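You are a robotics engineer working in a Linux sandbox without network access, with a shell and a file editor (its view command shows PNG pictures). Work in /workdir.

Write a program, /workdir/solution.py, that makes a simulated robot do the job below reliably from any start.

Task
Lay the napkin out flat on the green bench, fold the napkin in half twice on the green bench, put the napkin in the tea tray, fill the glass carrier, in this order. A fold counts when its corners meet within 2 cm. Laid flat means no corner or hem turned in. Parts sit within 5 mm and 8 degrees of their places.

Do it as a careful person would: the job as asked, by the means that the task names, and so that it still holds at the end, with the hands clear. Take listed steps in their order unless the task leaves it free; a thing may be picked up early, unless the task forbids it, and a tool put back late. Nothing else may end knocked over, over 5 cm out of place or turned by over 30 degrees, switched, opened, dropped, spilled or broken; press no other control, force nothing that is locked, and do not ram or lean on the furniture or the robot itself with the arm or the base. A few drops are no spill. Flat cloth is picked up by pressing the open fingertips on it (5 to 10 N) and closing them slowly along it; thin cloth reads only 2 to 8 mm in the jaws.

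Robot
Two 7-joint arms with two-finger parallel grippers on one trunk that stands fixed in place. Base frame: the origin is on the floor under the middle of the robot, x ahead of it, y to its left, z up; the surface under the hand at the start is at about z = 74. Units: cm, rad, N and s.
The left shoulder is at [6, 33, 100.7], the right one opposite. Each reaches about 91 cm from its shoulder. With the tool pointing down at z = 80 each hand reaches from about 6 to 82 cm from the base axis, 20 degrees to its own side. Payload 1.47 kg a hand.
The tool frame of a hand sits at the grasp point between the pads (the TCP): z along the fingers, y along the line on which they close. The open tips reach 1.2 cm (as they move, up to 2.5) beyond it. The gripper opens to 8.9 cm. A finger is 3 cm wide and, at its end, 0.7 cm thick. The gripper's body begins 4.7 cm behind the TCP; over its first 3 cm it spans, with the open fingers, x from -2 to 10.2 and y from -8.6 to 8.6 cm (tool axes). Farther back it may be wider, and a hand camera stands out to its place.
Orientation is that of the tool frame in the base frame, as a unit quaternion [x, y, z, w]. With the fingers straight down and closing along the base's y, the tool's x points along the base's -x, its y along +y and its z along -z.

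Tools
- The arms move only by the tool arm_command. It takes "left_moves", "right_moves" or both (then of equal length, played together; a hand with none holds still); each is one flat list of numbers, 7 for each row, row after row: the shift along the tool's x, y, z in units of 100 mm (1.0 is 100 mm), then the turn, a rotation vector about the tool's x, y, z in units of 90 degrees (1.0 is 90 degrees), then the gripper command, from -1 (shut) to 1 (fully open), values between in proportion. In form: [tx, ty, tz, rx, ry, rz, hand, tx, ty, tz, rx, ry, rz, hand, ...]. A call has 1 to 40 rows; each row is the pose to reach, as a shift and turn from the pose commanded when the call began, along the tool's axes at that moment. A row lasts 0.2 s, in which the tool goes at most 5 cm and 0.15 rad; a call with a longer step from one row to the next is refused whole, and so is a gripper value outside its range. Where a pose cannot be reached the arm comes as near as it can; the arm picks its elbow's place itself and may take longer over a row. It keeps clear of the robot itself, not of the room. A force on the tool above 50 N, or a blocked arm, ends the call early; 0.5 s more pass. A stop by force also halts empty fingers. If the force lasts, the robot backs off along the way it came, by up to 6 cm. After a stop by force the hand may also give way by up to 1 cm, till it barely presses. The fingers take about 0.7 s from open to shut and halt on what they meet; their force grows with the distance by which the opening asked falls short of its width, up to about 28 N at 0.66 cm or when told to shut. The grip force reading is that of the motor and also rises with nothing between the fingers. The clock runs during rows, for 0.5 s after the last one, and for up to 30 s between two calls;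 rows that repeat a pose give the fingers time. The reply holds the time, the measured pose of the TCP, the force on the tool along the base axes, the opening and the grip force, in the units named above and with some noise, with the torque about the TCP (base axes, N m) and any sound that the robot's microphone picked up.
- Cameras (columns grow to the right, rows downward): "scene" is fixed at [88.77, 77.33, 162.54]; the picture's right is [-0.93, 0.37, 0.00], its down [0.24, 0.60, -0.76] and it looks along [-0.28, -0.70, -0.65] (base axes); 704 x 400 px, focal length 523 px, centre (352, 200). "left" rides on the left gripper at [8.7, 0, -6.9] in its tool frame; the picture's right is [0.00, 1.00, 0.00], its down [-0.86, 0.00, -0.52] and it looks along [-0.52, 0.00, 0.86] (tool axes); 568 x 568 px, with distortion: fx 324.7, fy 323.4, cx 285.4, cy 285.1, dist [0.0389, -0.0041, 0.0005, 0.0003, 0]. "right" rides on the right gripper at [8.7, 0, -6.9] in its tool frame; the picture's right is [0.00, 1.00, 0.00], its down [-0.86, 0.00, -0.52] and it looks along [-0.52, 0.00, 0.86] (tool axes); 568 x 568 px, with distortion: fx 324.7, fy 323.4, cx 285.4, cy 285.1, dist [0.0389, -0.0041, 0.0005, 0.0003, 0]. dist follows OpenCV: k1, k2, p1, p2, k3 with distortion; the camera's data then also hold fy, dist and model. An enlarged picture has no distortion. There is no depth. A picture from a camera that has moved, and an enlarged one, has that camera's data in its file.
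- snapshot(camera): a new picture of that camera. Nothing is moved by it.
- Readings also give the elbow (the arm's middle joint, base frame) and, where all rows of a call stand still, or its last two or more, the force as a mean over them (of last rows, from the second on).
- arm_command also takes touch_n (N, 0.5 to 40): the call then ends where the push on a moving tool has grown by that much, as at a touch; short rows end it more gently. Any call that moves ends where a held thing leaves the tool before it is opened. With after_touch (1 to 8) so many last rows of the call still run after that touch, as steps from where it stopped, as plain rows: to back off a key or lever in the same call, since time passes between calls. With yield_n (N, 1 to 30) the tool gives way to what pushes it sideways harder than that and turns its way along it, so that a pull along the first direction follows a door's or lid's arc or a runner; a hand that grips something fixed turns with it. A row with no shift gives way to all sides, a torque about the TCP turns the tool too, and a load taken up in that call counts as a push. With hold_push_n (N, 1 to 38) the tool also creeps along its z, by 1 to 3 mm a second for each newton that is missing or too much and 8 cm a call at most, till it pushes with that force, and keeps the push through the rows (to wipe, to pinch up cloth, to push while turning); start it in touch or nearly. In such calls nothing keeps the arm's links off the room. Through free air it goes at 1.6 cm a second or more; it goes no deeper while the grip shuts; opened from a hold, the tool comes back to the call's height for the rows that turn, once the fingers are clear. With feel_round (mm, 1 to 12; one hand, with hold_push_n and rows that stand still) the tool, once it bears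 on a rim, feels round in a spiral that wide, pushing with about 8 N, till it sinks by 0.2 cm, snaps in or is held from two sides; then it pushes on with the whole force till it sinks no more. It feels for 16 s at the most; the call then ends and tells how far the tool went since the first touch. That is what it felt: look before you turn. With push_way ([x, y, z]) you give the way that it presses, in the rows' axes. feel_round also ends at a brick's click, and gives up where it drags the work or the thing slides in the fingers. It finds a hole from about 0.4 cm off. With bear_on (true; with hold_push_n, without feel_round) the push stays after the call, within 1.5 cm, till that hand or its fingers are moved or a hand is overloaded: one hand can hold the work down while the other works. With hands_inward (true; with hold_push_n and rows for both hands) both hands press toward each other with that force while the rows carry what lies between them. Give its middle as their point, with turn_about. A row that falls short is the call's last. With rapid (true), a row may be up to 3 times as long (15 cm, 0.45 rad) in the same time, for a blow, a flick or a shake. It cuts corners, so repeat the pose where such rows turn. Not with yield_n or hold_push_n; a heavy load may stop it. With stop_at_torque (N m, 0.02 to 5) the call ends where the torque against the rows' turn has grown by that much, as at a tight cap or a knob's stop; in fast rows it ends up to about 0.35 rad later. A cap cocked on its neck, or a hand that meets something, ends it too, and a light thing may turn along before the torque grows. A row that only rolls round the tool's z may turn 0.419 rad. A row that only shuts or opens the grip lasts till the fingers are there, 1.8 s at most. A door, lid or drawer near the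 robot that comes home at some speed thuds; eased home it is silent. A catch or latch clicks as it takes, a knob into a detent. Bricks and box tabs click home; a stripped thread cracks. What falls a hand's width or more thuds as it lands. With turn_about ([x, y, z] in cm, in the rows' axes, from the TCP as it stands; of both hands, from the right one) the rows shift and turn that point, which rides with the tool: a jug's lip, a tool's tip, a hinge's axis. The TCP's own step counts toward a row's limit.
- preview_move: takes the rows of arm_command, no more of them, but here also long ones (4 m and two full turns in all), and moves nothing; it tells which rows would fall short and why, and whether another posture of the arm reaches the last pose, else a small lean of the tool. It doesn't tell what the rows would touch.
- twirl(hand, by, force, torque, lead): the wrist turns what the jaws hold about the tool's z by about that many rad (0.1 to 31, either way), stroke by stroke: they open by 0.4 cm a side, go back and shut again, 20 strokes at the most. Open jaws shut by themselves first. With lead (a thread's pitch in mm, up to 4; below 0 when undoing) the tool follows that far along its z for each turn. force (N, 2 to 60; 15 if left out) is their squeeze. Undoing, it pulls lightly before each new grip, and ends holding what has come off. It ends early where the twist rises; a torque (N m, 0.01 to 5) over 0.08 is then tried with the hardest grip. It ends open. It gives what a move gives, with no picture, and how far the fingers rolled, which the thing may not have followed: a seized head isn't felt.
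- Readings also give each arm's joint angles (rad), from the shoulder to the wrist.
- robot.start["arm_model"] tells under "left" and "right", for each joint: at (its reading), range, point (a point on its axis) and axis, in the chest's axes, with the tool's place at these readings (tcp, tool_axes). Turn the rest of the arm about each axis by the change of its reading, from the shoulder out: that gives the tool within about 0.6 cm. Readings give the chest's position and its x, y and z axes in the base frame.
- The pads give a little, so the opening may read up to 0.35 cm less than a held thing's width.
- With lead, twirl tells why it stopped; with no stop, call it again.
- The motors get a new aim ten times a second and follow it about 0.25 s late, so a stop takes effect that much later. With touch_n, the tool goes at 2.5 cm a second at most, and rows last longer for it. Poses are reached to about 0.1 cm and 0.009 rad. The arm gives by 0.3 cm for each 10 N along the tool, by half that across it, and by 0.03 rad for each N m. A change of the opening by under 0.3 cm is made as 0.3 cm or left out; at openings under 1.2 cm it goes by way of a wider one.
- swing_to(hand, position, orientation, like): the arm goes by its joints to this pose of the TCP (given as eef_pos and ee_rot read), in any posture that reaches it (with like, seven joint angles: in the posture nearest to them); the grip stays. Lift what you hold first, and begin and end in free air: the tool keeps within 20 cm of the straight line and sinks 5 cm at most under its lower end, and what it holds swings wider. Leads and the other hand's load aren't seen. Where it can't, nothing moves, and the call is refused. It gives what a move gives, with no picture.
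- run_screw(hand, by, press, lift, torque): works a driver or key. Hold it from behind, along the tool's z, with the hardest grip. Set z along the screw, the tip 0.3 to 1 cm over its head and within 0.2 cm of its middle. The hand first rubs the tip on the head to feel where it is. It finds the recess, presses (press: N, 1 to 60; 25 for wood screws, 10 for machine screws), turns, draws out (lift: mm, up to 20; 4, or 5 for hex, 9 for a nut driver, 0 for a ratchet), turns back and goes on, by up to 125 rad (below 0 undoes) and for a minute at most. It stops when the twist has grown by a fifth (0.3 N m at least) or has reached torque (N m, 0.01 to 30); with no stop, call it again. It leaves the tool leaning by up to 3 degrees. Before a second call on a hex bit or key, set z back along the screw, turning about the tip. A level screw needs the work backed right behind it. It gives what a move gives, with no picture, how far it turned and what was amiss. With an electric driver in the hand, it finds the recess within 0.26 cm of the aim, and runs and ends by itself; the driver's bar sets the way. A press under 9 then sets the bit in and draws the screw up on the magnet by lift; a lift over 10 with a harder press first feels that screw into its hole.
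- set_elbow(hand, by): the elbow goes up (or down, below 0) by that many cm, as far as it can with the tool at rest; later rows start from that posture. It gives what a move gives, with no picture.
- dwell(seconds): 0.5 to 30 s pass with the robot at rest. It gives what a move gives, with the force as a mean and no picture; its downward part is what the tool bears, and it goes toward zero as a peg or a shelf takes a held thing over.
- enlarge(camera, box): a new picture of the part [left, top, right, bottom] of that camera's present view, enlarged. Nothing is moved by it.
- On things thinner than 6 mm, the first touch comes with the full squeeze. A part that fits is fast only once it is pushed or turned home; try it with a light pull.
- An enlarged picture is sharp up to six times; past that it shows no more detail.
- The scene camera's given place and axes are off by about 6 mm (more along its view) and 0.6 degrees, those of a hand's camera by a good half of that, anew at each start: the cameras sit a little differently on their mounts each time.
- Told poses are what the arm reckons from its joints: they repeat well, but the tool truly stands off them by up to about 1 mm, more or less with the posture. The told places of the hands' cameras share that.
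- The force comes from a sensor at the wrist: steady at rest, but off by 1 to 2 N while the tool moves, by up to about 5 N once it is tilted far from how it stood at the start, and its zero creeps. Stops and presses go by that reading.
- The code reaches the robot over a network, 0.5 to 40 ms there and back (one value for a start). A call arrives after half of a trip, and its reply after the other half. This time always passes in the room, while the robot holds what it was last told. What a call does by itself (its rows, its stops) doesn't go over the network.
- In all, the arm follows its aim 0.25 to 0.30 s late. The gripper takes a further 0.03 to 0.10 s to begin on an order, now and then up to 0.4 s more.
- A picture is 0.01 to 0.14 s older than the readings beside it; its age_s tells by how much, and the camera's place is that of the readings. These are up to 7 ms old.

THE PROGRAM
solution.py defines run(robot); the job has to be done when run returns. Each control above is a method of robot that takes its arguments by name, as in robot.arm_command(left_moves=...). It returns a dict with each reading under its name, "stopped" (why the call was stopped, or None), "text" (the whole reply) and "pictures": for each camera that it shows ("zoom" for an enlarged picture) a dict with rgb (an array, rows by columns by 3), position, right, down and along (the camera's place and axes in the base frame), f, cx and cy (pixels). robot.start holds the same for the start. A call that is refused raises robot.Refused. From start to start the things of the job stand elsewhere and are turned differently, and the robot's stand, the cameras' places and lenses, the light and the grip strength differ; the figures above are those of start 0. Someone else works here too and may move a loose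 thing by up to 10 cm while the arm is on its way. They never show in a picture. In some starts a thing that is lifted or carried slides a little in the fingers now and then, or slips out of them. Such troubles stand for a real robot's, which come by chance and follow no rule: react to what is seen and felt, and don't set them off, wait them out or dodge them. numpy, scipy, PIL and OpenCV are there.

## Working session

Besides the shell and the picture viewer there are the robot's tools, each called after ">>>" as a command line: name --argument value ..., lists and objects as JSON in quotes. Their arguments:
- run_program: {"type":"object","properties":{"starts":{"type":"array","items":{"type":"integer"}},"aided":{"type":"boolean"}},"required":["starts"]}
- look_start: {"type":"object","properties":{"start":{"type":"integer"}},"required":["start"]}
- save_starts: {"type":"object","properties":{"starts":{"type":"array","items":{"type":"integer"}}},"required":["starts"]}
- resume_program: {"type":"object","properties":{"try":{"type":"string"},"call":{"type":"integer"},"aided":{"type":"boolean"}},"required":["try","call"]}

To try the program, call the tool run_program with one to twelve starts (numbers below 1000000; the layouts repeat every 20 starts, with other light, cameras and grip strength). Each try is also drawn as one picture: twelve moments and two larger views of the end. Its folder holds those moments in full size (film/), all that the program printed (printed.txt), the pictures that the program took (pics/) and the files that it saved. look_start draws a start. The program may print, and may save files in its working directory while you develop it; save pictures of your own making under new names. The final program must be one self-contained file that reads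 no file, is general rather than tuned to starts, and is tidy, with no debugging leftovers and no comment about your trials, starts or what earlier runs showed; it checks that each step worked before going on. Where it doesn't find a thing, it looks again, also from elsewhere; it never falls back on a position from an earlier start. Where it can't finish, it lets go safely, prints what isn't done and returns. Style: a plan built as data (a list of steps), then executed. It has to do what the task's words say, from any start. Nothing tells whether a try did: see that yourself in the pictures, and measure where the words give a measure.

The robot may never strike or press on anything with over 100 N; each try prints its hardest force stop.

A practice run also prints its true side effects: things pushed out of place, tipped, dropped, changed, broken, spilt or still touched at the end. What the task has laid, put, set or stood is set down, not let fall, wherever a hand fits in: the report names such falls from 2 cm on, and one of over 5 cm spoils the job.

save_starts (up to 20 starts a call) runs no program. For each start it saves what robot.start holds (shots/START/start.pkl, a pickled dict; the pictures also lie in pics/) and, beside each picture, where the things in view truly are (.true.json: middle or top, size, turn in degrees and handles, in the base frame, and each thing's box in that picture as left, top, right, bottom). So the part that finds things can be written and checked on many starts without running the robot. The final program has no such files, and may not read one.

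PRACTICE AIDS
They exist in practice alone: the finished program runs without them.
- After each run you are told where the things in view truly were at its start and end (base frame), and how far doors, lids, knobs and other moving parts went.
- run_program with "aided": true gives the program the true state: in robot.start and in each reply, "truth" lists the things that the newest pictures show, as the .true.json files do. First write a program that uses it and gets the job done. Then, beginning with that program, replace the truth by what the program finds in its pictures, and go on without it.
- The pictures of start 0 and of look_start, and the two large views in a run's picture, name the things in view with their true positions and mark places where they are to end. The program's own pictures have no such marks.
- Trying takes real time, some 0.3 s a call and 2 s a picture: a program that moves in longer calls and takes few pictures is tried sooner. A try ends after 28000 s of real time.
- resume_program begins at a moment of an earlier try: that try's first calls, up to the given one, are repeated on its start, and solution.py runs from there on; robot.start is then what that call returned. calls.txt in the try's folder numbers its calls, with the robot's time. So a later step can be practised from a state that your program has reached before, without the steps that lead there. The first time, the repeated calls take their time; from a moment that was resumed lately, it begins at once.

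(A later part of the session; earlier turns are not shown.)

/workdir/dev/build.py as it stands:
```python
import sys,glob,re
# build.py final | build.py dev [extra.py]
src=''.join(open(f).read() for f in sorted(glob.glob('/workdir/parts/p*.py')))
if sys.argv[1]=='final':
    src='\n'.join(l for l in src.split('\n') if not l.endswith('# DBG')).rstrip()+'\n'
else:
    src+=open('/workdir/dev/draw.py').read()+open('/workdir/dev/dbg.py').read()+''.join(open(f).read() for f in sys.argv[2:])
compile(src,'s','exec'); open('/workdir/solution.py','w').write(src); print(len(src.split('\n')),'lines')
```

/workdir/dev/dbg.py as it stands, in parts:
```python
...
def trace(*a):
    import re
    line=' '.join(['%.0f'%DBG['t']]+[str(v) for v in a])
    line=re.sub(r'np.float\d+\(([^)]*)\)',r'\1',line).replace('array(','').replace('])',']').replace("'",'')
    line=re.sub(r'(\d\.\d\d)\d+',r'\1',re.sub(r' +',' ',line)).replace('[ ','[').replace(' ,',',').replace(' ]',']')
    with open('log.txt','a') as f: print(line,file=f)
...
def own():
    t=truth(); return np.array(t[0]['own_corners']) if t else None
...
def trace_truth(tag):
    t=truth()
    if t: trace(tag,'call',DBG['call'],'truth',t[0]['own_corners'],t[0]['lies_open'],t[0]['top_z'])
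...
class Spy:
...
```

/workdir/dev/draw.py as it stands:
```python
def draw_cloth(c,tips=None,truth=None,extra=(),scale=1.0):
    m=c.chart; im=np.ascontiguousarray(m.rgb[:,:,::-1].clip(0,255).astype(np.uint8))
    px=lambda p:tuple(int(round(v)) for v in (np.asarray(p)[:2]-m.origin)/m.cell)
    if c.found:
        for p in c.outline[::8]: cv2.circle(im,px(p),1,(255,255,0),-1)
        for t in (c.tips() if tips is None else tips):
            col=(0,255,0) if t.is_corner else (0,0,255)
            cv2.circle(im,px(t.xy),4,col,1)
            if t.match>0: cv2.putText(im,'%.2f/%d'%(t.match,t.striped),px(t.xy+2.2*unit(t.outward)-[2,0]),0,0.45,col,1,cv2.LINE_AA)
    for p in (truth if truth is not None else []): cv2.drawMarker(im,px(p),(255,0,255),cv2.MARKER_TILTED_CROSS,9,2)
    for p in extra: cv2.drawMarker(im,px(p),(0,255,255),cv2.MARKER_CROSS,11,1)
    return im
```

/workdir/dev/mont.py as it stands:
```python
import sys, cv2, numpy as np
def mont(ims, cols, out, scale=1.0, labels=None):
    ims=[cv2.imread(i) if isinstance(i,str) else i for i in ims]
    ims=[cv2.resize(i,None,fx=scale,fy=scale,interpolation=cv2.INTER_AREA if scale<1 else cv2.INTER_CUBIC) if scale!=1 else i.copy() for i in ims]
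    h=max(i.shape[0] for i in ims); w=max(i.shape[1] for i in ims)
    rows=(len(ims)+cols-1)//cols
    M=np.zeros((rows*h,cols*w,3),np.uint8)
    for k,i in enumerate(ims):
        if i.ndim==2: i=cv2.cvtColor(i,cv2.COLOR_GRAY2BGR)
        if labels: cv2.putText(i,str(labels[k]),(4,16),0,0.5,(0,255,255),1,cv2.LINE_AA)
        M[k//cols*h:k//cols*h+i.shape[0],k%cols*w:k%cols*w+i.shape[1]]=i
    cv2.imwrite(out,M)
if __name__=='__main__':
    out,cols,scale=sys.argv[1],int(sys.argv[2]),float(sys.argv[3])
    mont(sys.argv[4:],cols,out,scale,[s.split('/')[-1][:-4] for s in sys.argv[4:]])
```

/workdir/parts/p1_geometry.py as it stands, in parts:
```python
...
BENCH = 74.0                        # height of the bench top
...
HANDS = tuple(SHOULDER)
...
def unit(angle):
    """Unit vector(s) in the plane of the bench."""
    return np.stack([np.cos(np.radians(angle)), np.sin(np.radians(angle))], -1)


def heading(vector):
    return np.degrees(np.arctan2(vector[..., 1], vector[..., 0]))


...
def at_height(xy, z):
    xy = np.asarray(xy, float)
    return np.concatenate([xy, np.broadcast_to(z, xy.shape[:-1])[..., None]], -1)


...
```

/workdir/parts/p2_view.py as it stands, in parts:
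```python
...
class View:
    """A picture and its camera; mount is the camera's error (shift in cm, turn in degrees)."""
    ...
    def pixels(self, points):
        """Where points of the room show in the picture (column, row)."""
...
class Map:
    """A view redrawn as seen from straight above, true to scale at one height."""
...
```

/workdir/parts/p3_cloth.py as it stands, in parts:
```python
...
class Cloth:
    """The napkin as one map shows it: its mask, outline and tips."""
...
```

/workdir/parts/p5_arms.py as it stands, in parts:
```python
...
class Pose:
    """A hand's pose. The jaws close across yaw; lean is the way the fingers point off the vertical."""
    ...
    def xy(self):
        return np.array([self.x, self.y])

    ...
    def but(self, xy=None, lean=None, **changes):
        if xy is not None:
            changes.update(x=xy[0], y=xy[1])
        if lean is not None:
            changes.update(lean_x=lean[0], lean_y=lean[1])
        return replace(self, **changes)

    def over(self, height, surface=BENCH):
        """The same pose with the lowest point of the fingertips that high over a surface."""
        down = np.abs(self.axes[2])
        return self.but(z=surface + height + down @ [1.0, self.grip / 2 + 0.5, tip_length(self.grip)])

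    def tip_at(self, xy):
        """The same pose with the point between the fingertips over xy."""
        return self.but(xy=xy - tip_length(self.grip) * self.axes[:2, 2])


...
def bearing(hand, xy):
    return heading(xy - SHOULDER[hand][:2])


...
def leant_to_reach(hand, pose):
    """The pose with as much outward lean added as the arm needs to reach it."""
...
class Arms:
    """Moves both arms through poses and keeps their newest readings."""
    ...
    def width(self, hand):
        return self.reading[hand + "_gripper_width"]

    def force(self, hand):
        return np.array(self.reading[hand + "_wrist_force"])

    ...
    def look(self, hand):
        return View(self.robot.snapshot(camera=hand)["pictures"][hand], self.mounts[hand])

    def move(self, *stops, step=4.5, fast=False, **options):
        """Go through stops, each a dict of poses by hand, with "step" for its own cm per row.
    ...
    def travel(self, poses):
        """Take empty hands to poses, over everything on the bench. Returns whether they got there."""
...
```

View /workdir/viz/b.jpg

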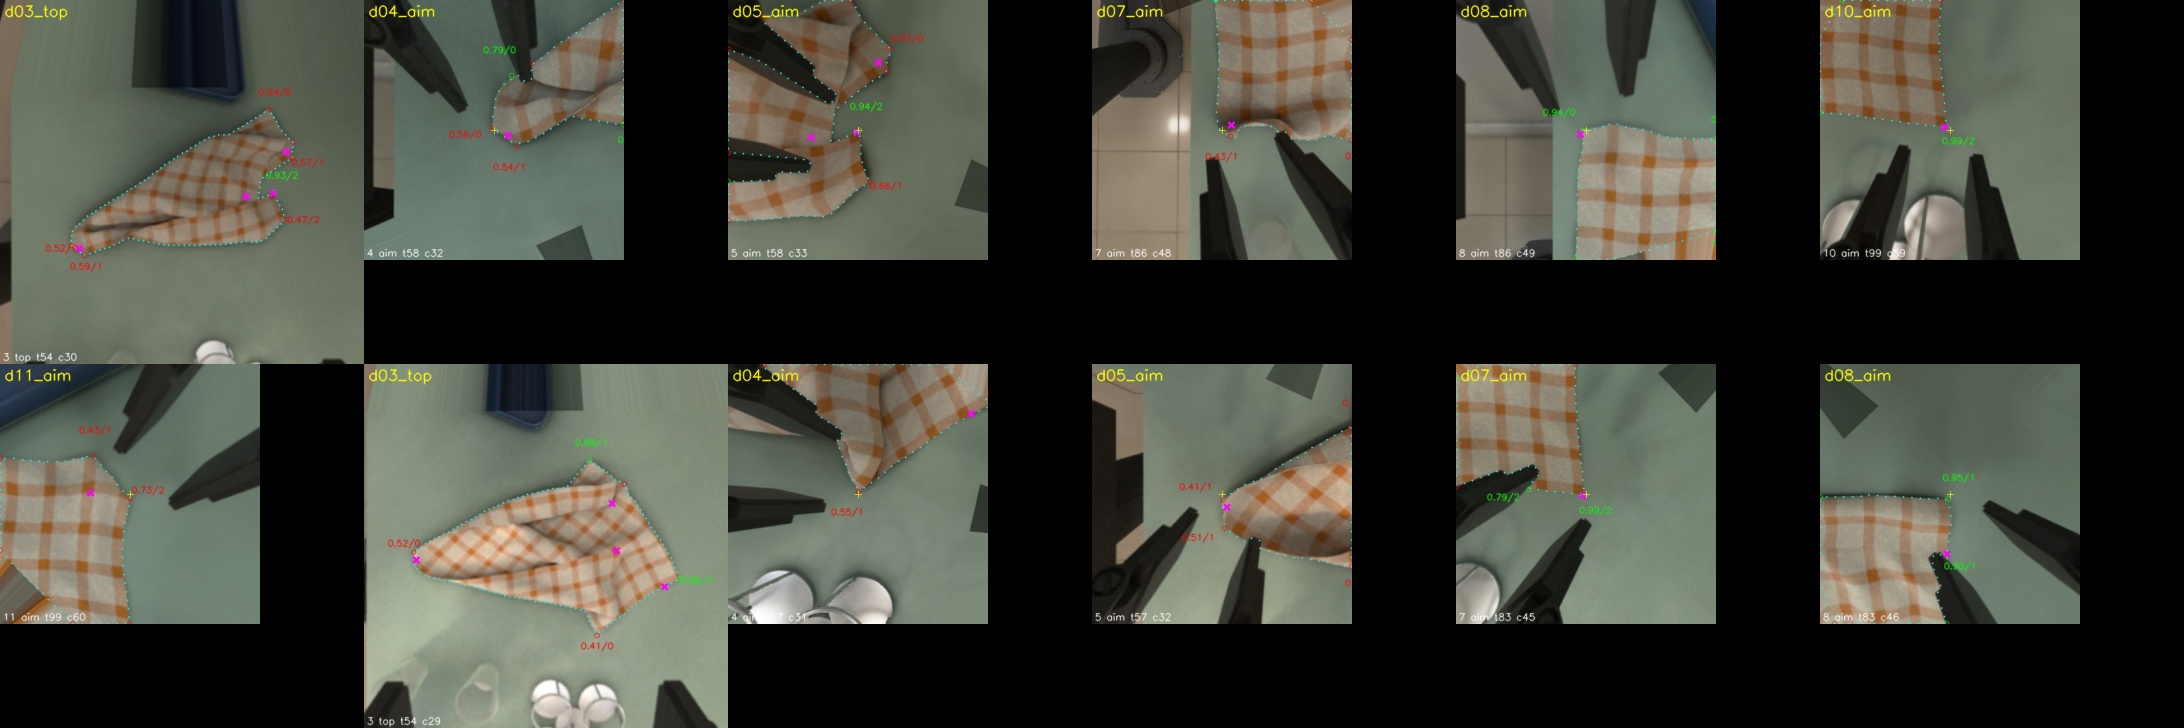

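```bash
cd /workdir; for s in 9 4 3; do echo == $s; grep 'truth' runs/013_start$s/log.txt | sed 's/whole True//; s/truth//' | tail -9 | cut -c1-170; done; python3 - <<'E'
import cv2,glob
im=cv2.imread('runs/013_start9/film.png'); print(im.shape); print(sorted(glob.glob('runs/013_start9/film/*')))
E
```

```text
== 9
73 laid call 39  [[66.9, -7.3, 74.1], [35.7, -9.5, 74.5], [35.7, -37.4, 74.5], [64.9, -30.0, 74.2]] 0.78 76.1
79 seen area 896  call 43  [[66.9, -7.3, 74.1], [34.5, -9.6, 74.1], [35.8, -37.9, 75.7], [64.9, -30.0, 74.2]] 0.78 76.1
94 seen area 903  call 55  [[66.5, -7.7, 74.1], [34.0, -9.2, 74.1], [35.3, -37.0, 76.2], [65.1, -29.8, 75.1]] 0.79 76.2
108 seen area 890  call 66  [[66.6, -7.6, 74.1], [35.1, -7.3, 74.1], [35.6, -36.0, 75.6], [64.7, -29.7, 75.1]] 0.78 76.1
123 hung call 74  [[74.6, -4.2, 79.3], [72.3, -9.4, 108.6], [72.0, -38.1, 109.4], [76.2, -35.0, 76.9]] 0.09 110.3
128 laid call 75  [[64.3, -3.9, 74.1], [35.3, -9.6, 74.8], [35.1, -37.9, 76.2], [67.5, -36.7, 74.1]] 0.93 76.5
136 seen area 1084  call 79  [[64.1, -3.9, 74.1], [33.7, -9.9, 74.1], [34.5, -38.7, 74.1], [67.5, -36.7, 74.1]] 0.95 75.6
151 hung call 88  [[72.5, -6.8, 108.3], [73.2, -8.8, 79.0], [72.8, -39.2, 77.0], [72.4, -40.3, 108.4]] 0.08 109.7
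158 laid call 89  [[35.8, -6.8, 74.4], [65.4, -8.8, 75.4], [66.6, -39.9, 75.4], [35.6, -39.9, 74.8]] 0.92 75.7
== 4
92 hung call 54  [[76.4, -10.0, 78.6], [72.3, -8.3, 108.7], [72.6, -40.6, 108.2], [72.0, -38.8, 77.0]] 0.08 109.7
98 laid call 55  [[63.2, -4.9, 74.1], [35.3, -8.5, 76.7], [35.6, -40.4, 76.3], [66.3, -37.7, 74.1]] 0.88 77.5
104 seen area 1098  call 59  [[63.2, -4.9, 74.1], [31.8, -7.6, 75.9], [34.0, -40.2, 75.5], [66.3, -37.7, 74.1]] 0.96 76.1
118 seen area 1093  call 71  [[64.0, -4.9, 74.1], [32.8, -8.4, 75.7], [35.8, -40.8, 75.5], [66.9, -38.0, 74.1]] 0.95 76.1
132 hung call 79  [[73.5, -9.1, 78.0], [70.8, -7.9, 110.7], [71.9, -41.0, 110.1], [73.2, -41.7, 79.6]] 0.09 110.7
138 laid call 80  [[66.6, -9.5, 74.1], [35.1, -9.0, 78.4], [34.8, -40.4, 78.2], [64.5, -42.9, 74.1]] 0.94 78.4
148 seen area 1103  call 84  [[66.6, -9.5, 74.1], [33.2, -8.3, 74.1], [32.8, -40.1, 76.1], [64.5, -42.9, 74.1]] 0.97 76.1
162 hung call 92  [[74.0, -9.7, 76.5], [72.6, -7.7, 108.3], [71.9, -40.2, 109.7], [72.6, -41.9, 79.4]] 0.09 109.7
169 laid call 93  [[67.5, -9.0, 74.1], [35.5, -8.2, 76.1], [35.2, -39.4, 77.5], [64.5, -42.3, 74.1]] 0.95 77.5
== 3
86 seen area 846 whole False call 44  [[63.2, -19.5, 74.1], [34.2, -6.3, 75.5], [30.0, -33.7, 74.4], [54.0, -38.8, 74.1]] 0.75 76.5
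88 seen area 849  call 46  [[63.2, -19.5, 74.1], [34.2, -6.3, 75.5], [30.0, -33.7, 74.4], [54.0, -38.8, 74.1]] 0.75 76.5
103 seen area 860  call 58  [[63.1, -19.3, 74.1], [35.6, -6.3, 75.4], [29.8, -34.3, 74.3], [54.0, -38.8, 74.1]] 0.76 76.5
120 hung call 67  [[77.9, -8.0, 78.0], [72.1, -4.3, 108.9], [71.9, -34.8, 107.4], [69.6, -35.8, 78.2]] 0.12 109.8
127 laid call 68  [[66.6, -4.2, 74.1], [35.4, -4.7, 75.2], [35.1, -33.9, 74.2], [63.7, -34.9, 74.1]] 0.94 76.2
137 seen area 1092  call 72  [[66.6, -4.2, 74.1], [34.7, -4.6, 75.1], [33.1, -34.6, 75.2], [63.7, -34.9, 74.1]] 0.96 75.6
155 hung call 81  [[76.5, -3.9, 112.4], [75.7, -5.9, 82.5], [76.4, -35.9, 81.6], [77.5, -35.5, 111.2]] 0.07 113.4
161 laid call 82  [[35.6, -4.3, 74.6], [65.0, -6.4, 74.2], [65.7, -37.8, 74.3], [36.7, -35.3, 74.2]] 0.91 75.8
175 seen area 1085  call 87  [[35.2, -4.3, 75.1], [64.9, -6.4, 74.2], [65.7, -37.8, 74.3], [35.8, -35.7, 75.5]] 0.94 75.5
(1000, 1280, 3)
['runs/013_start9/film/00_0s.png', 'runs/013_start9/film/01_13s.png', 'runs/013_start9/film/02_28s.png', 'runs/013_start9/film/03_41s.png', 'runs/013_start9/film/04_55s.png', 'runs/013_start9/film/05_73s.png', 'runs/013_start9/film/06_85s.png', 'runs/013_start9/film/07_97s.png', 'runs/013_start9/film/08_111s.png', 'runs/013_start9/film/09_128s.png', 'runs/013_start9/film/10_144s.png', 'runs/013_start9/film/11_161s.png']
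```

```bash
cd /workdir; cat > dev/xl.py <<'E'
import os
EXP=dict(follow=0.0,rows=1,open=2.5,away=1.5,rise=1.5,lean=20,height=0.4,slack=0.6,least=24,tries=6,push=0,first=-0.2)
def PRESS(push): return float(np.clip((push-7)*0.045,-0.25,0.4))
SC=dict(position=[88.77,77.33,162.54],right=[-0.93,0.37,0],down=[0.24,0.60,-0.76],along=[-0.28,-0.70,-0.65],f=523,cx=352,cy=200)
ZOOMS=[]
def zoom(robot,p,tag='',w=26):
    if 'scene' not in DBG: DBG['scene']=View(robot.snapshot(camera='scene')['pictures']['scene'])
    u,v=DBG['scene'].pixels(np.array(p,float))
    im=robot.enlarge(camera='scene',box=[int(u-w),int(v-w*.8),int(u+w),int(v+w*.8)])['pictures']['zoom']['rgb'][:,:,::-1]
    im=cv2.resize(im,(300,240),interpolation=cv2.INTER_AREA); cv2.putText(im,tag,(3,14),0,0.45,(0,255,255),1,cv2.LINE_AA); ZOOMS.append(im)
def sheet(cols=6):
    ims=ZOOMS+[np.zeros_like(ZOOMS[0])]*(-len(ZOOMS)%cols)
    cv2.imwrite('zooms.jpg',np.vstack([np.hstack(ims[i:i+cols]) for i in range(0,len(ims),cols)]))
E
cat > dev/x3.py <<'E'
def run(robot):
    robot=Spy(robot); arms=Arms(robot)
    robot.snapshot(camera='right'); C=own(); trace(C)
    zoom(robot,C[2],'c2 standing'); zoom(robot,C[1],'c1')
    h='left'
    for k,(op,inside,rows) in enumerate([(3.3,1.0,4),(5.0,3.0,4),(3.3,1.0,4)]):
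        c=own()[0][:2]; P=at_height(c-(2,0),75)
        pose=Pose(c[0]-inside,c[1]-1.1,0,90,0,0,op)
        if k==0: arms.travel({h:pose.over(5)})
        arms.move({h:pose.over(1.2)},{h:pose.over(-0.1),'step':.5})
        down=arms.pose(h); arms.move({h:down,'rows':3},hold_push_n=6); zoom(robot,P,'down %.1f'%arms.force(h)[2])
        for g in (op*.66,op*.33,0):
            arms.move({h:arms.pose(h).but(grip=g),'rows':3},hold_push_n=6); zoom(robot,P,'w %.2f'%arms.width(h)); trace(arms.width(h),own()[0])
        low=arms.pose(h)
        arms.move({h:low.over(2.5)},step=1.5); zoom(robot,P,'lift w %.2f'%arms.width(h)); trace('lift',arms.width(h),own()[0],arms.pose(h).place)
        arms.move({h:low.over(0.3).but(xy=low.xy+(op*.4,0))},step=1.5)
        low=arms.pose(h)
        arms.move({h:low.but(grip=3),'rows':4}); zoom(robot,P,'open'); trace('open',own()[0])
        arms.move({h:low.but(grip=3).over(5)},step=1.5); zoom(robot,P,'up'); trace('up',own()[0])
        robot.dwell(seconds=2); zoom(robot,P,'2 s'); trace('later',own()[0])
    sheet()
E
python3 dev/build.py dev dev/xl.py dev/x3.py
```

```text
1114 lines
```

>>> resume_program --try "runs/013_start4" --call 84 --aided true

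```text
start 4: the program ran to its end; ended at 196 s after 61 calls; force stops 0; side effects: none; picture: runs/014_start4/film.png
truly, at the start (base frame, cm): napkin middle [47.0, -25.0, 76.1], its own corners [[48.4, -23.6, 74.1], [37.5, -30.2, 74.6], [41.4, -22.6, 75.2], [48.2, -27.6, 78.9]], 17% lying open; green bench top [64.8, -24.8, 74.0], turned -90.0 degrees; tea tray top [48.7, -57.6, 74.4], turned -96.0 degrees; glass carrier middle [56.2, 4.8, 80.7], turned -124.0 degrees; chai glass middle [30.8, -2.6, 78.0], turned -102.0 degrees; chai glass middle [33.7, 9.2, 78.0], turned -56.0 degrees; chai glass middle [40.4, 0.6, 78.0], turned -94.0 degrees; chai glass middle [42.4, 9.8, 78.0], turned -95.0 degrees; tea tray middle [48.7, -57.6, 75.1], turned -96.0 degrees
truly, at the end (base frame, cm): napkin middle [50.1, -25.1, 74.2], its own corners [[68.1, -9.8, 74.1], [35.6, -7.1, 74.1], [32.5, -39.4, 75.4], [64.7, -42.6, 74.1]], 96% lying open; green bench top [64.8, -24.8, 74.0], turned -90.0 degrees; tea tray top [48.7, -57.6, 74.4], turned -96.0 degrees; glass carrier middle [56.2, 4.8, 80.7], turned -124.0 degrees; chai glass middle [30.8, -2.6, 78.0], turned -102.0 degrees; chai glass middle [33.7, 9.2, 78.0], turned -56.0 degrees; chai glass middle [40.4, 0.6, 78.0], turned -94.0 degrees; chai glass middle [42.4, 9.8, 78.0], turned -95.0 degrees; tea tray middle [48.7, -57.6, 75.1], turned -96.0 degrees
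```

```bash
cd /workdir; cat runs/014_start4/log.txt; tail -1 runs/014_start4/moves.txt | cut -c1-60
```

```text
148 [[66.6 -9.5 74.1]
 [33.2 -8.3 74.1]
 [32.8 -40.1 76.1]
 [64.5 -42.9 74.1]]
150 !! left hand out of reach, approached as far as the arm can: row 9 (row 9: the arm is stretched; short by 3.1 cm and 0.07 rad) [65.6 -10.6 81.47 90. 0. 0. 3.3]
154 !! left hand out of reach, approached as far as the arm can: row 5 (row 5: the arm is stretched; short by 3.7 cm and 0.08 rad) [65.6 -10.6 81.47 90. 0. 0. 3.3]
155 !! left hand out of reach, approached as far as the arm can: row 1 (row 1: the arm is stretched; short by 1.9 cm and 0.01 rad) [65.6 -10.6 76.37 90. 0. 0. 3.3]
157 2.21 [66.6 -9.5 74.1]
159 1.03 [66.6 -9.5 74.1]
160 0.0 [66.6 -9.5 74.1]
162 lift 0.0 [66.6 -9.5 74.1] [65.59 -10.62 78.98]
163 !! left hand out of reach, approached as far as the arm can: row 2 (row 2: the arm is stretched; short by 1.3 cm and 0.0 rad) [66.85 -10.65 76.91 89.92 3.16 -2.19 0.]
165 open [66.6 -9.5 74.1]
166 up [66.6 -9.5 74.1]
166 later [66.6 -9.5 74.1]
173 3.24 [65.8 -9.6 74.]
175 1.56 [64.9 -9.6 74.]
176 1.13 [64.7 -9.6 74.]
177 lift 1.13 [63.8 -9.6 74.3] [63.76 -10.69 78.58]
178 !! left hand out of reach, approached as far as the arm can: row 1 (row 1: the arm is stretched; short by 1.2 cm and 0.0 rad) [65.8 -10.75 76.85 90.16 0.08 -0.24 0.]
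180 open [68.1 -9.8 74.1]
181 up [68.1 -9.8 74.1]
181 later [68.1 -9.8 74.1]
184 !! left hand out of reach, approached as far as the arm can: row 1 (row 1: the arm is stretched; short by 2.7 cm and 0.0 rad) [67.1 -10.9 76.37 90. 0. 0. 3.3]
187 2.16 [68.1 -9.8 74.1]
188 1.08 [68.1 -9.8 74.1]
189 0.0 [68.1 -9.8 74.1]
190 lift 0.0 [68.1 -9.8 74.1] [63.58 -10.54 79.03]
191 !! left hand out of reach, approached as far as the arm can: row 1 (row 1: the arm is stretched; short by 1.0 cm and 0.0 rad) [64.92 -10.57 76.86 90.16 -0.41 0.24 0.]
193 open [68.1 -9.8 74.1]
194 up [68.1 -9.8 74.1]
194 later [68.1 -9.8 74.1]
58 193.8 real 627 l [ 63.6 -10.4  81.5  90.2  -0.2   0.1] w3
```

View /workdir/runs/014_start4/zooms.jpg

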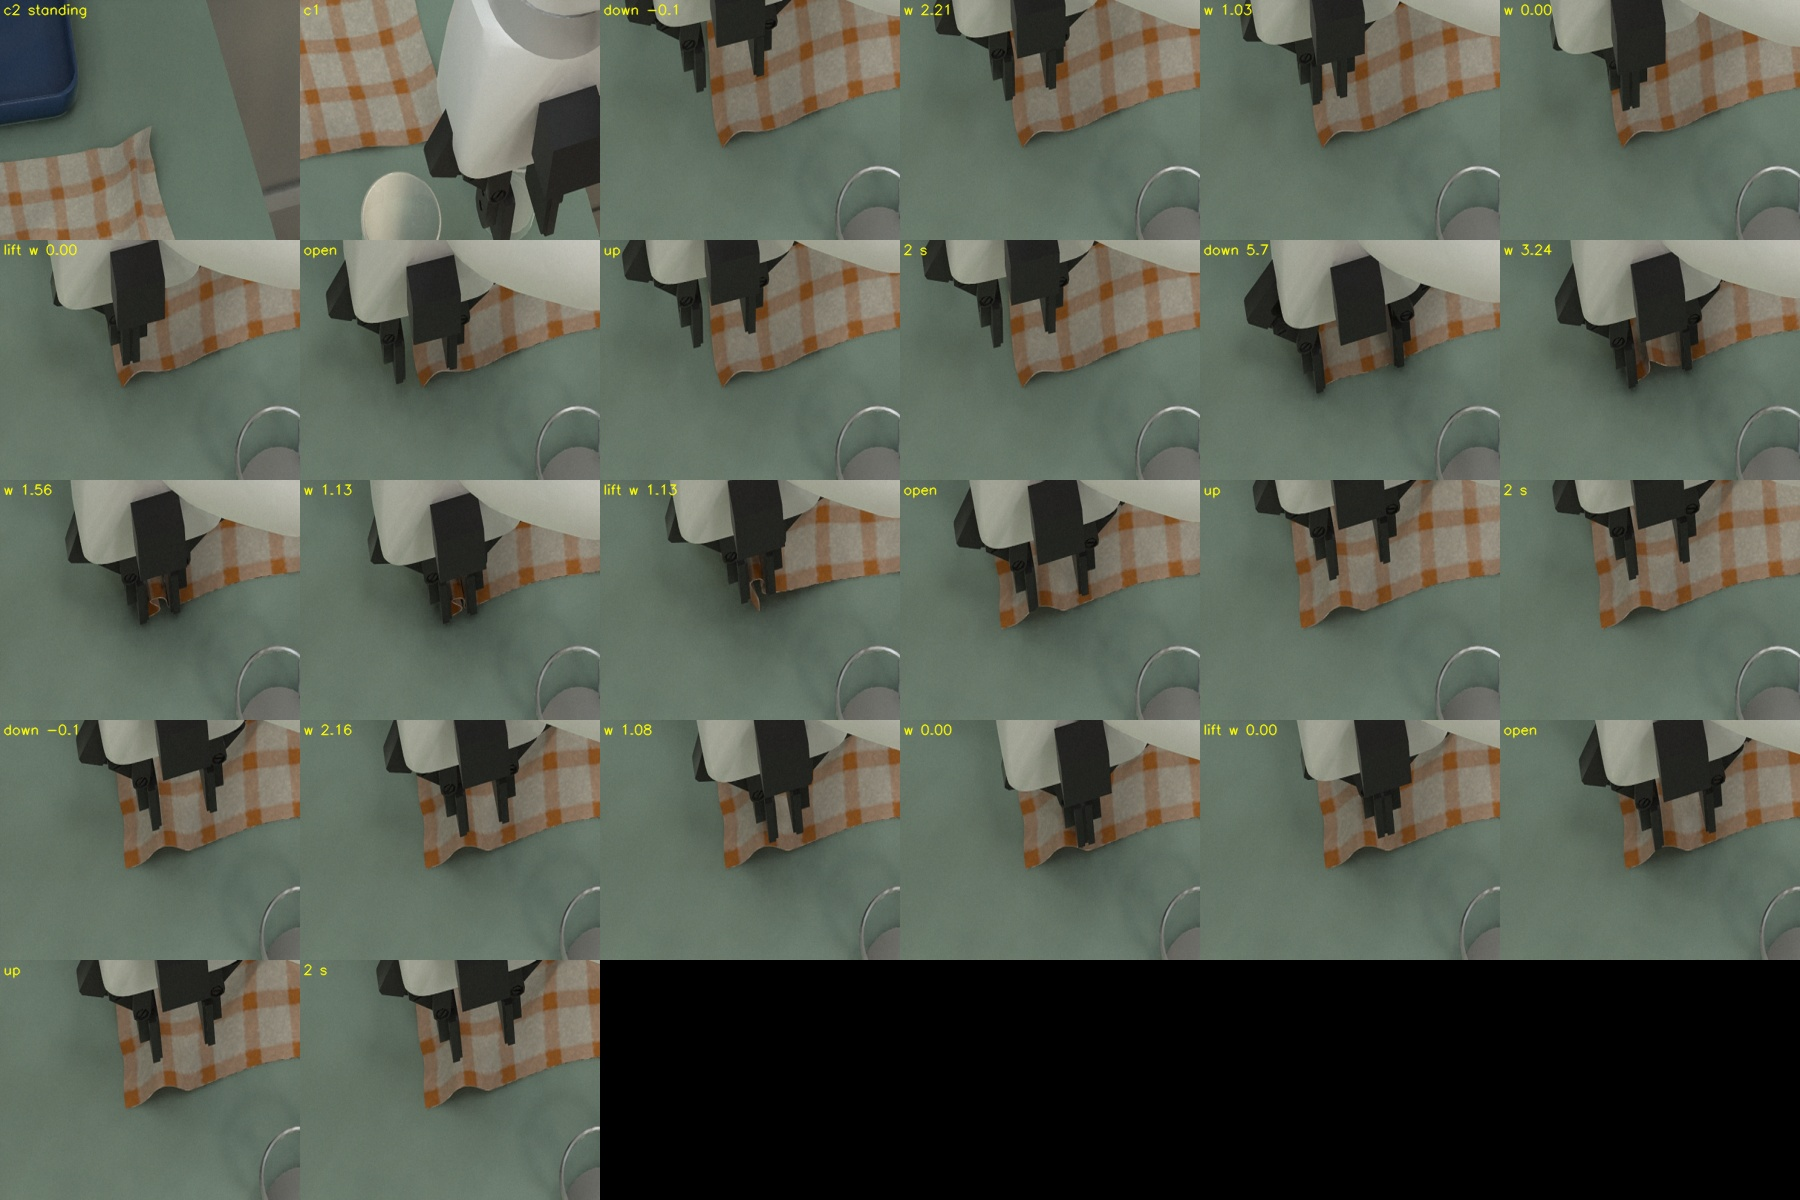

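```bash
cd /workdir; grep 'truth' runs/013_start0/log.txt | sed 's/whole True//; s/truth//' | cut -c1-170; python3 -c "import mujoco" 2>&1 | tail -1; python3 dev/mont.py viz/b.jpg 4 1.0 runs/013_start0/d11_aim.jpg runs/013_start0/d17_aim.jpg runs/013_start0/d05_aim.jpg runs/013_start0/d04_aim.jpg
```

```text
23 seen area 206  call 18  [[53.4, -18.5, 74.1], [42.5, -25.2, 74.6], [46.4, -17.5, 75.2], [53.2, -22.6, 78.9]] 0.17 81.2
42 laid call 25  [[49.6, -21.8, 74.1], [35.7, -14.8, 74.5], [59.5, -33.3, 76.6], [78.5, -16.9, 74.1]] 0.52 77.6
48 seen area 607  call 29  [[49.6, -21.8, 74.1], [35.5, -14.8, 74.1], [59.5, -33.3, 76.6], [78.6, -16.9, 74.1]] 0.51 77.5
64 hung call 40  [[83.5, -8.9, 81.8], [71.9, -6.9, 108.5], [71.7, -29.8, 110.3], [77.2, -32.3, 78.9]] 0.12 110.3
71 laid call 41  [[63.4, -1.1, 74.1], [35.5, -7.4, 75.0], [35.0, -29.7, 76.6], [62.2, -32.1, 74.1]] 0.79 76.6
81 seen area 1060  call 45  [[64.2, -1.7, 74.1], [33.7, -5.8, 75.8], [32.4, -36.3, 74.2], [62.0, -32.4, 74.1]] 0.91 76.5
96 seen area 1061  call 57  [[63.9, -2.6, 74.1], [32.5, -8.1, 75.4], [31.5, -36.3, 74.4], [60.4, -33.2, 74.1]] 0.91 75.8
109 seen area 1104  call 68  [[65.4, -2.5, 74.1], [32.8, -3.8, 74.1], [32.2, -35.6, 74.3], [61.7, -32.4, 74.1]] 0.95 75.1
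125 hung call 76  [[78.7, -1.6, 81.8], [76.3, -2.5, 112.6], [76.3, -36.6, 112.5], [75.2, -32.1, 83.9]] 0.07 113.7
133 laid call 77  [[66.0, -0.9, 74.1], [35.3, -3.7, 74.8], [35.4, -35.3, 74.8], [63.5, -32.1, 74.1]] 0.93 76.1
138 seen area 1107  call 81  [[66.0, -1.0, 74.1], [34.5, -3.4, 74.1], [34.5, -35.5, 74.1], [63.5, -32.1, 74.1]] 0.95 75.5
```

View /workdir/viz/b.jpg

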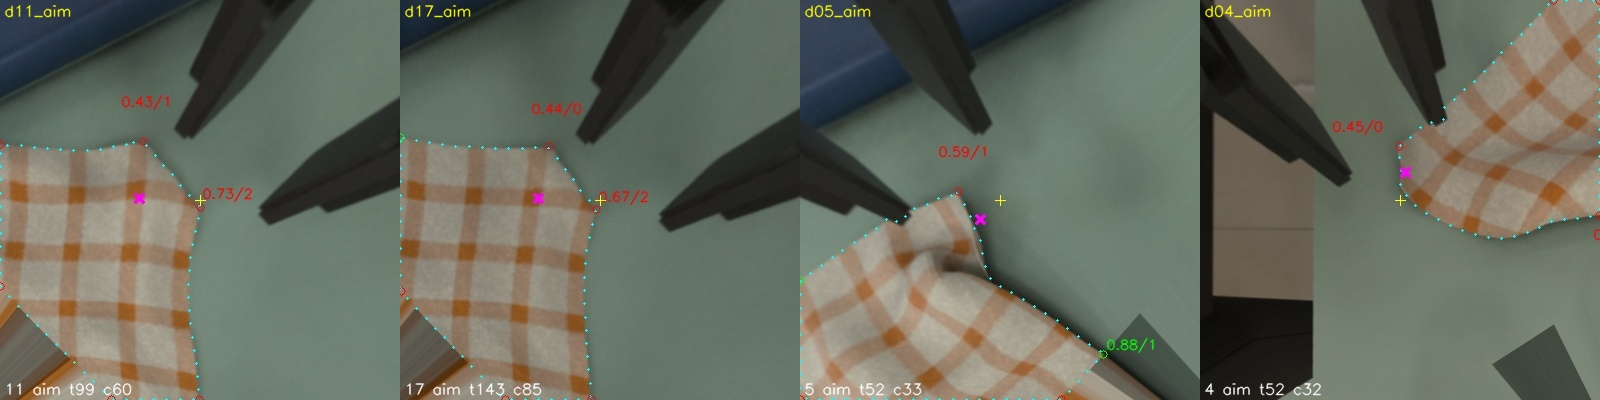

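```bash
cd /workdir; cat >> dev/xl.py <<'E'
def pic(arms,h,xy,tag,half=9):
    c=Cloth(Map(arms.look(h),np.array(xy[:2]),half,BENCH+0.2,cell=0.06)); im=draw_cloth(c,truth=own())
    cv2.putText(im,tag,(3,14),0,0.5,(0,255,255),1,cv2.LINE_AA); ZOOMS.append(im)
def reach(h,pose): return leant_to_reach(h,pose)
def at(h,xy,height,yaw,grip=0.0,lean=None):
    p=Pose(*xy,BENCH+height+2.5,yaw,grip=grip); p=p.but(lean=lean) if lean is not None else leant_to_reach(h,p)
    return p.over(height).tip_at(np.array(xy))
E
cat > dev/x3.py <<'E'
def flap(robot,arms):
    h='right'; C=own(); c=C[3][:2]; out=-45.; u=unit(out); fold=c+2.3*u; yaw=225.
    def show(tag,xy):
        arms.move({h:at(h,xy,7,yaw,5)}); pic(arms,h,xy,tag); trace(tag,own()[3],own()[2],own()[0])
    arms.travel({h:at(h,fold,7,yaw,5)}); show('start',fold)
    # press and drag inward
    p=fold-1.0*u
    arms.move({h:at(h,p,1.2,yaw)},{h:at(h,p,0.1,yaw),'step':.5})
    d=arms.pose(h); arms.move({h:d,'rows':3},{h:d.but(xy=d.xy-3*u),'step':.5},hold_push_n=4); trace('dragged',own()[3],arms.force(h))
    arms.move({h:arms.pose(h).over(2)}); show('drag in',fold-2*u)
    # lift by the cloth further in
    c=own()[3][:2]; p=c-4.5*u
    arms.move({h:at(h,p,1.2,yaw,4.5)},{h:at(h,p,0.0,yaw,4.5),'step':.5})
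    d=arms.pose(h); arms.move({h:d,'rows':3},{h:d.but(grip=0),'rows':6},hold_push_n=7); trace('w',arms.width(h))
    arms.move({h:at(h,p+3*u,5,yaw)},step=1.5); trace('lifted',own()[3],arms.pose(h).place); pic(arms,h,p+4*u,'lifted')
    robot.dwell(seconds=4); trace('4s',own()[3])
    arms.move({h:at(h,p+7*u,3,yaw)},{h:at(h,p+3*u,0.3,yaw)},step=1.0); trace('down',own()[3])
    arms.move({h:at(h,p+3*u,0.3,yaw,3.0),'rows':3}); show('relaid',p+8*u)
def wipe(robot,arms):
    C=own(); mid=C.mean(0)[:2]
    for k,h,height,push in ((3,'right',0.3,0),(2,'right',0.1,2),(0,'left',0.2,0),(1,'left',0.1,2)):
        c=own()[k][:2]; out=heading(c-mid); u=unit(out); b=bearing(h,c); yaw=b+(out+90-b-50)%180+50
        other=HANDS[h=='left']
        arms.travel({h:at(h,c,7,yaw,5),other:Pose(38,20 if other=='left' else -55,102,90)}); pic(arms,h,c,'before %d'%k); trace('before',k,own()[k])
        arms.move({h:at(h,c-3.5*u,2.5,yaw)},{h:at(h,c-3.5*u,height,yaw),'step':.8})
        d=arms.pose(h)
        if push: arms.move({h:d,'rows':2},{h:d.but(xy=d.xy+5*u),'step':.8},hold_push_n=push)
        else: arms.move({h:d.but(xy=d.xy+5.5*u),'step':.8})
        trace('wiped',own()[k],arms.force(h),arms.pose(h).z)
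        arms.move({h:arms.pose(h).over(3)},{h:at(h,c,7,yaw,5)}); pic(arms,h,c,'after %d'%k); trace('after',k,own()[k])
    trace_truth('end')
def run(robot):
    v=int(os.getcwd().split('start')[-1]); robot=Spy(robot); arms=Arms(robot)
    robot.snapshot(camera='right'); trace_truth('start')
    (flap if v==0 else wipe)(robot,arms)
    sheet(4)
E
python3 dev/build.py dev dev/xl.py dev/x3.py
```

```text
1136 lines
```

>>> resume_program --try "runs/013_start0" --call 90 --aided true

```text
start 0: the program ran to its end; ended at 184 s after 19 calls; force stops 0; side effects: none; picture: runs/015_start0/film.png
truly, at the start (base frame, cm): napkin middle [52.0, -20.0, 76.1], its own corners [[53.4, -18.5, 74.1], [42.5, -25.2, 74.6], [46.4, -17.5, 75.2], [53.2, -22.6, 78.9]], 17% lying open; green bench top [69.8, -19.8, 74.0], turned -90.0 degrees; tea tray top [52.7, -52.9, 74.4], turned -117.0 degrees; glass carrier middle [59.7, 10.3, 80.7], turned -94.0 degrees; chai glass middle [37.0, 4.2, 78.0], turned -87.0 degrees; chai glass middle [38.1, 15.0, 78.0], turned -108.0 degrees; chai glass middle [46.2, 1.4, 78.0], turned -57.0 degrees; chai glass middle [46.2, 10.1, 78.0], turned -86.0 degrees; tea tray middle [52.7, -52.9, 75.1], turned -117.0 degrees
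truly, at the end (base frame, cm): napkin middle [57.6, -23.6, 74.4], its own corners [[75.8, -7.9, 74.1], [43.7, -7.1, 74.1], [42.3, -39.6, 74.1], [64.8, -30.9, 74.1]], 83% lying open; green bench top [69.8, -19.8, 74.0], turned -90.0 degrees; tea tray top [52.7, -52.9, 74.4], turned -117.0 degrees; glass carrier middle [59.7, 10.3, 80.7], turned -94.0 degrees; chai glass middle [37.0, 4.2, 78.0], turned -87.0 degrees; chai glass middle [38.1, 15.0, 78.0], turned -108.0 degrees; chai glass middle [46.2, 1.4, 78.0], turned -57.0 degrees; chai glass middle [46.2, 10.1, 78.0], turned -86.0 degrees; tea tray middle [52.7, -52.9, 75.1], turned -117.0 degrees
```

>>> resume_program --try "runs/013_start9" --call 90 --aided true

```text
start 9: the program ran to its end; ended at 201 s after 31 calls; force stops 0; side effects: none; picture: runs/016_start9/film.png
truly, at the start (base frame, cm): napkin middle [42.0, -25.0, 76.1], its own corners [[43.4, -23.5, 74.1], [32.5, -30.2, 74.6], [36.4, -22.5, 75.2], [43.2, -27.6, 78.9]], 17% lying open; green bench top [59.8, -24.8, 74.0], turned -90.0 degrees; tea tray top [42.1, -54.4, 74.4], turned -89.0 degrees; glass carrier middle [51.4, 2.5, 80.7], turned -54.0 degrees; chai glass middle [25.8, -1.6, 78.0], turned -100.0 degrees; chai glass middle [29.4, 10.1, 78.0], turned -112.0 degrees; chai glass middle [36.7, 0.2, 78.0], turned -89.0 degrees; chai glass middle [37.6, 7.6, 78.0], turned -95.0 degrees; tea tray middle [42.1, -54.4, 75.1], turned -89.0 degrees
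truly, at the end (base frame, cm): napkin middle [56.5, -23.7, 74.1], its own corners [[41.0, -4.6, 74.8], [72.9, -9.6, 75.4], [71.5, -40.8, 75.5], [38.4, -38.2, 75.2]], 98% lying open; tea tray top [41.9, -54.9, 74.4], turned -87.0 degrees; glass carrier middle [51.4, 2.5, 80.7], turned -54.0 degrees; chai glass middle [25.8, -1.6, 78.0], turned -100.0 degrees; chai glass middle [29.4, 10.1, 78.0], turned -112.0 degrees; chai glass middle [36.7, 0.2, 78.0], turned -89.0 degrees; chai glass middle [37.6, 7.6, 78.0], turned -95.0 degrees; tea tray middle [41.9, -54.9, 75.1], turned -87.0 degrees
```

```bash
cd /workdir; ls -ld --time-style=full-iso runs/01[56]*/solution.py runs/01[56]*/log.txt; cat runs/01[56]*/log.txt | cut -c1-200; python3 dev/mont.py viz/a.jpg 1 1.0 runs/01[56]*/zooms.jpg
```

```text
-rw-r--r-- 1 agent agent   460 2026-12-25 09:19:10.861279419 +0000 runs/015_start0/log.txt
-rw-r--r-- 1 agent agent 57951 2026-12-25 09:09:49.198174336 +0000 runs/015_start0/solution.py
-rw-r--r-- 1 agent agent   662 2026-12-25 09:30:42.572596019 +0000 runs/016_start9/log.txt
-rw-r--r-- 1 agent agent 57951 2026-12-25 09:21:13.210814760 +0000 runs/016_start9/solution.py
151 start call 1 truth [[67.2, -0.7, 74.1], [35.3, -1.9, 74.1], [35.4, -35.5, 74.1], [64.8, -31.0, 74.1]] 0.96 75.5
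157 start [64.8 -31. 74.1] [35.4 -35.5 74.1] [67.2 -0.7 74.1]
161 dragged [63. -29. 74.] [0.6 -0.9 3.8]
163 drag in [64.8 -30.8 74.1] [35.4 -35.5 74.1] [67.2 -0.7 74.1]
173 w 0.2
174 lifted [63.2 -28.7 74.6] [63.54 -29.76 81.15]
174 4s [63.2 -28.7 74.6]
181 down [63.8 -29.8 74.]
184 relaid [64.8 -30.9 74.1] [42.3 -39.6 74.1] [75.8 -7.9 74.1]
161 start call 1 truth [[34.7, -6.5, 75.2], [65.4, -8.8, 75.4], [66.6, -39.9, 75.4], [34.7, -39.7, 75.8]] 0.96 75.8
168 before 3 [34.7 -39.7 75.8]
171 wiped [32.7 -40.2 74.2] [0.2 0.4 0.] 76.87
172 after 3 [33.1 -40.2 75.3]
178 before 2 [66.5 -40. 75.4]
182 wiped [69.8 -43.1 75.6] [-0.6 0.4 4.1] 76.55
183 after 2 [69.6 -43.2 75.6]
187 before 0 [38.2 -9.3 75.2]
190 wiped [36.5 -8.7 74.1] [-0.2 -0.1 0.1] 76.67
191 after 0 [36.7 -8.7 74.7]
195 before 1 [68.8 -12. 75.4]
200 wiped [73. -9.5 75.3] [-0.3 -0.3 1.] 76.85
201 after 1 [72.9 -9.6 75.4]
201 end call 31 truth [[41.0, -4.6, 74.8], [72.9, -9.6, 75.4], [71.5, -40.8, 75.5], [38.4, -38.2, 75.2]] 0.98 75.5
```

View /workdir/viz/a.jpg

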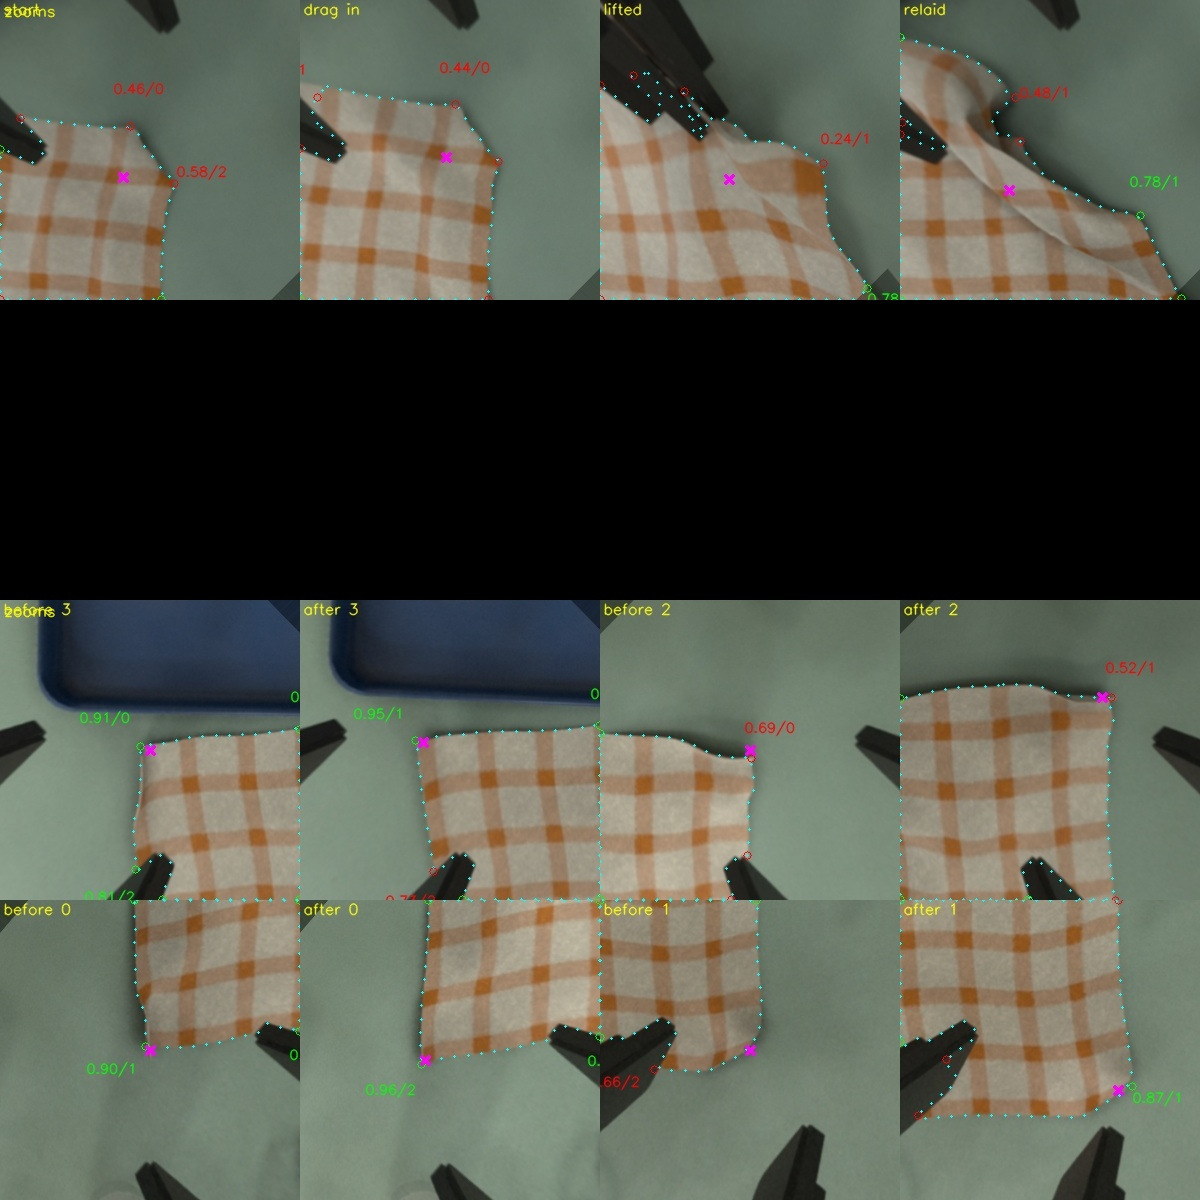

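```bash
cd /workdir; f() { awk -v a=$2 -v b=$3 '$2>=a && $2<=b' runs/013_start$1/moves.txt | sed 's/F\[[^]]*\]//g; s/real [0-9]*//; s/ hand out of reach, approached as far as the arm can//' | tr -s ' ' | cut -c1-210; }; f 11 56 81; echo; f 1 54 60; grep holds runs/013_start1/log.txt | sed -n 2p | cut -c1-200
```

```text
35 58.1 l [ 74.7 -4. 114.4 90. 46.3 -13.9] w0.16 J[ 16 33 21 65 -35 39 -42] r [ 75.2 -28.4 114.7 89.8 28.1 0.9] w0.19 J[-19 28 35 66 -21 64 104] 
36 60.6 l [ 74.7 -0.2 114.3 89.5 43.2 -11.7] w0.16 J[ 10 31 26 67 -33 43 -46] r [ 75.2 -32.3 114.6 90. 28.6 0.4] w0.19 J[-23 27 34 67 -19 62 100] stopped in row 5 (left hand): the force on the tool changed by a
37 68.6 l [34.8 -1.2 77. 90.3 20. -0. ] w0.16 J[ 28 16 23 139 -59 25 14] r [ 34.5 -32.1 77.2 90.2 19.8 -0.2] w0.19 J[-32 -4 53 162 125 -5 -14] 
38 72.4 l [32.2 -1.2 82.3 90.3 20. -0. ] w1.44 J[ 27 3 30 144 -40 28 1] r [ 32.1 -32.1 82.6 90.1 19.8 -0.2] w1.44 J[ 47 -19 -27 161 137 -23 -32] 
39 73.4 l [32.2 -1.2 94.1 90.3 20. -0.1] w1.44 J[ 30 -14 29 139 -15 44 -22] r [ 32. -32.2 94. 90.2 19.9 -0.1] w1.44 J[ 54 -36 -29 149 146 -50 -44] 
40 75.1 l [ 38.1 19.5 102.1 90.2 0.2 0. ] w1.44 J[ 25 -25 -2 133 -1 73 -66] r [ 47.7 -13.8 107.1 89.8 3.6 -13.2] w8.9 J[ 39 34 -16 55 175 -94 -64] right: row 4 (row 4: joint 5, 6 at its end (1 is at the shoulde
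41 75.9 l [ 38. 19.6 102. 90.6 -0.4 0.2] w1.44 J[ 25 -25 -2 132 -1 73 -66] r [ 47.7 -13.9 107.1 89.8 3.6 -13.2] w8.9 J[ 39 34 -16 55 175 -94 -64] right: row 1 (row 1: joint 5, 6 at its end (1 is at the shoulder
42 77.5 r [ 44.2 -16.4 109.9 180.1 16. -0.1] w8.9 J[ 20 6 9 86 171 -74 -149] 
44 79.7 l [34.4 3.8 96. 47.5 6.6 4.3] w2.88 J[ 39 -12 10 132 -6 60 -80] r [ 56.3 -10.8 99.9 143.6 6.2 -0.1] w4.74 J[ 21 57 22 25 158 -94 -114] right: row 3 (row 3: joint 6 at its end (1 is at the shoulder); sho
45 80.7 l [33.7 1.2 94.9 40.4 7.2 4.7] w3.26 J[ 40 -9 12 130 -8 58 -83] r [ 56.3 -10.7 99.7 143.1 6.1 -0.1] w3.33 J[ 21 58 23 25 158 -94 -113] right: row 1 (row 1: joint 6 at its end (1 is at the shoulder); sho

35 54.0 l [ 49.7 -6. 78.6 169.8 -0.1 0. ] w0.15 J[49 35 -8 99 7 46 27] r [ 37.4 -12.2 78.7 90.5 0.2 0. ] w0.21 J[ 0 3 33 148 -4 29 126] 
36 58.0 l [ 57.9 -5.4 111.7 99.3 21.4 -1.5] w0.15 J[ 43 21 -3 71 -12 71 -38] r [ 57.8 -19.1 111.1 99.9 24. 2.9] w0.21 J[ -6 -8 21 110 -1 53 96] stopped in row 18 (left hand): the force on the tool passed its li
46 holds 6.27 {left: ([50.84, -3.08], 0.8, 2, [170.09, -0., 0.], -1), right: ([34.06, -12.62], 0.79, 1, [90.62, -0., 0.], 1)}
```

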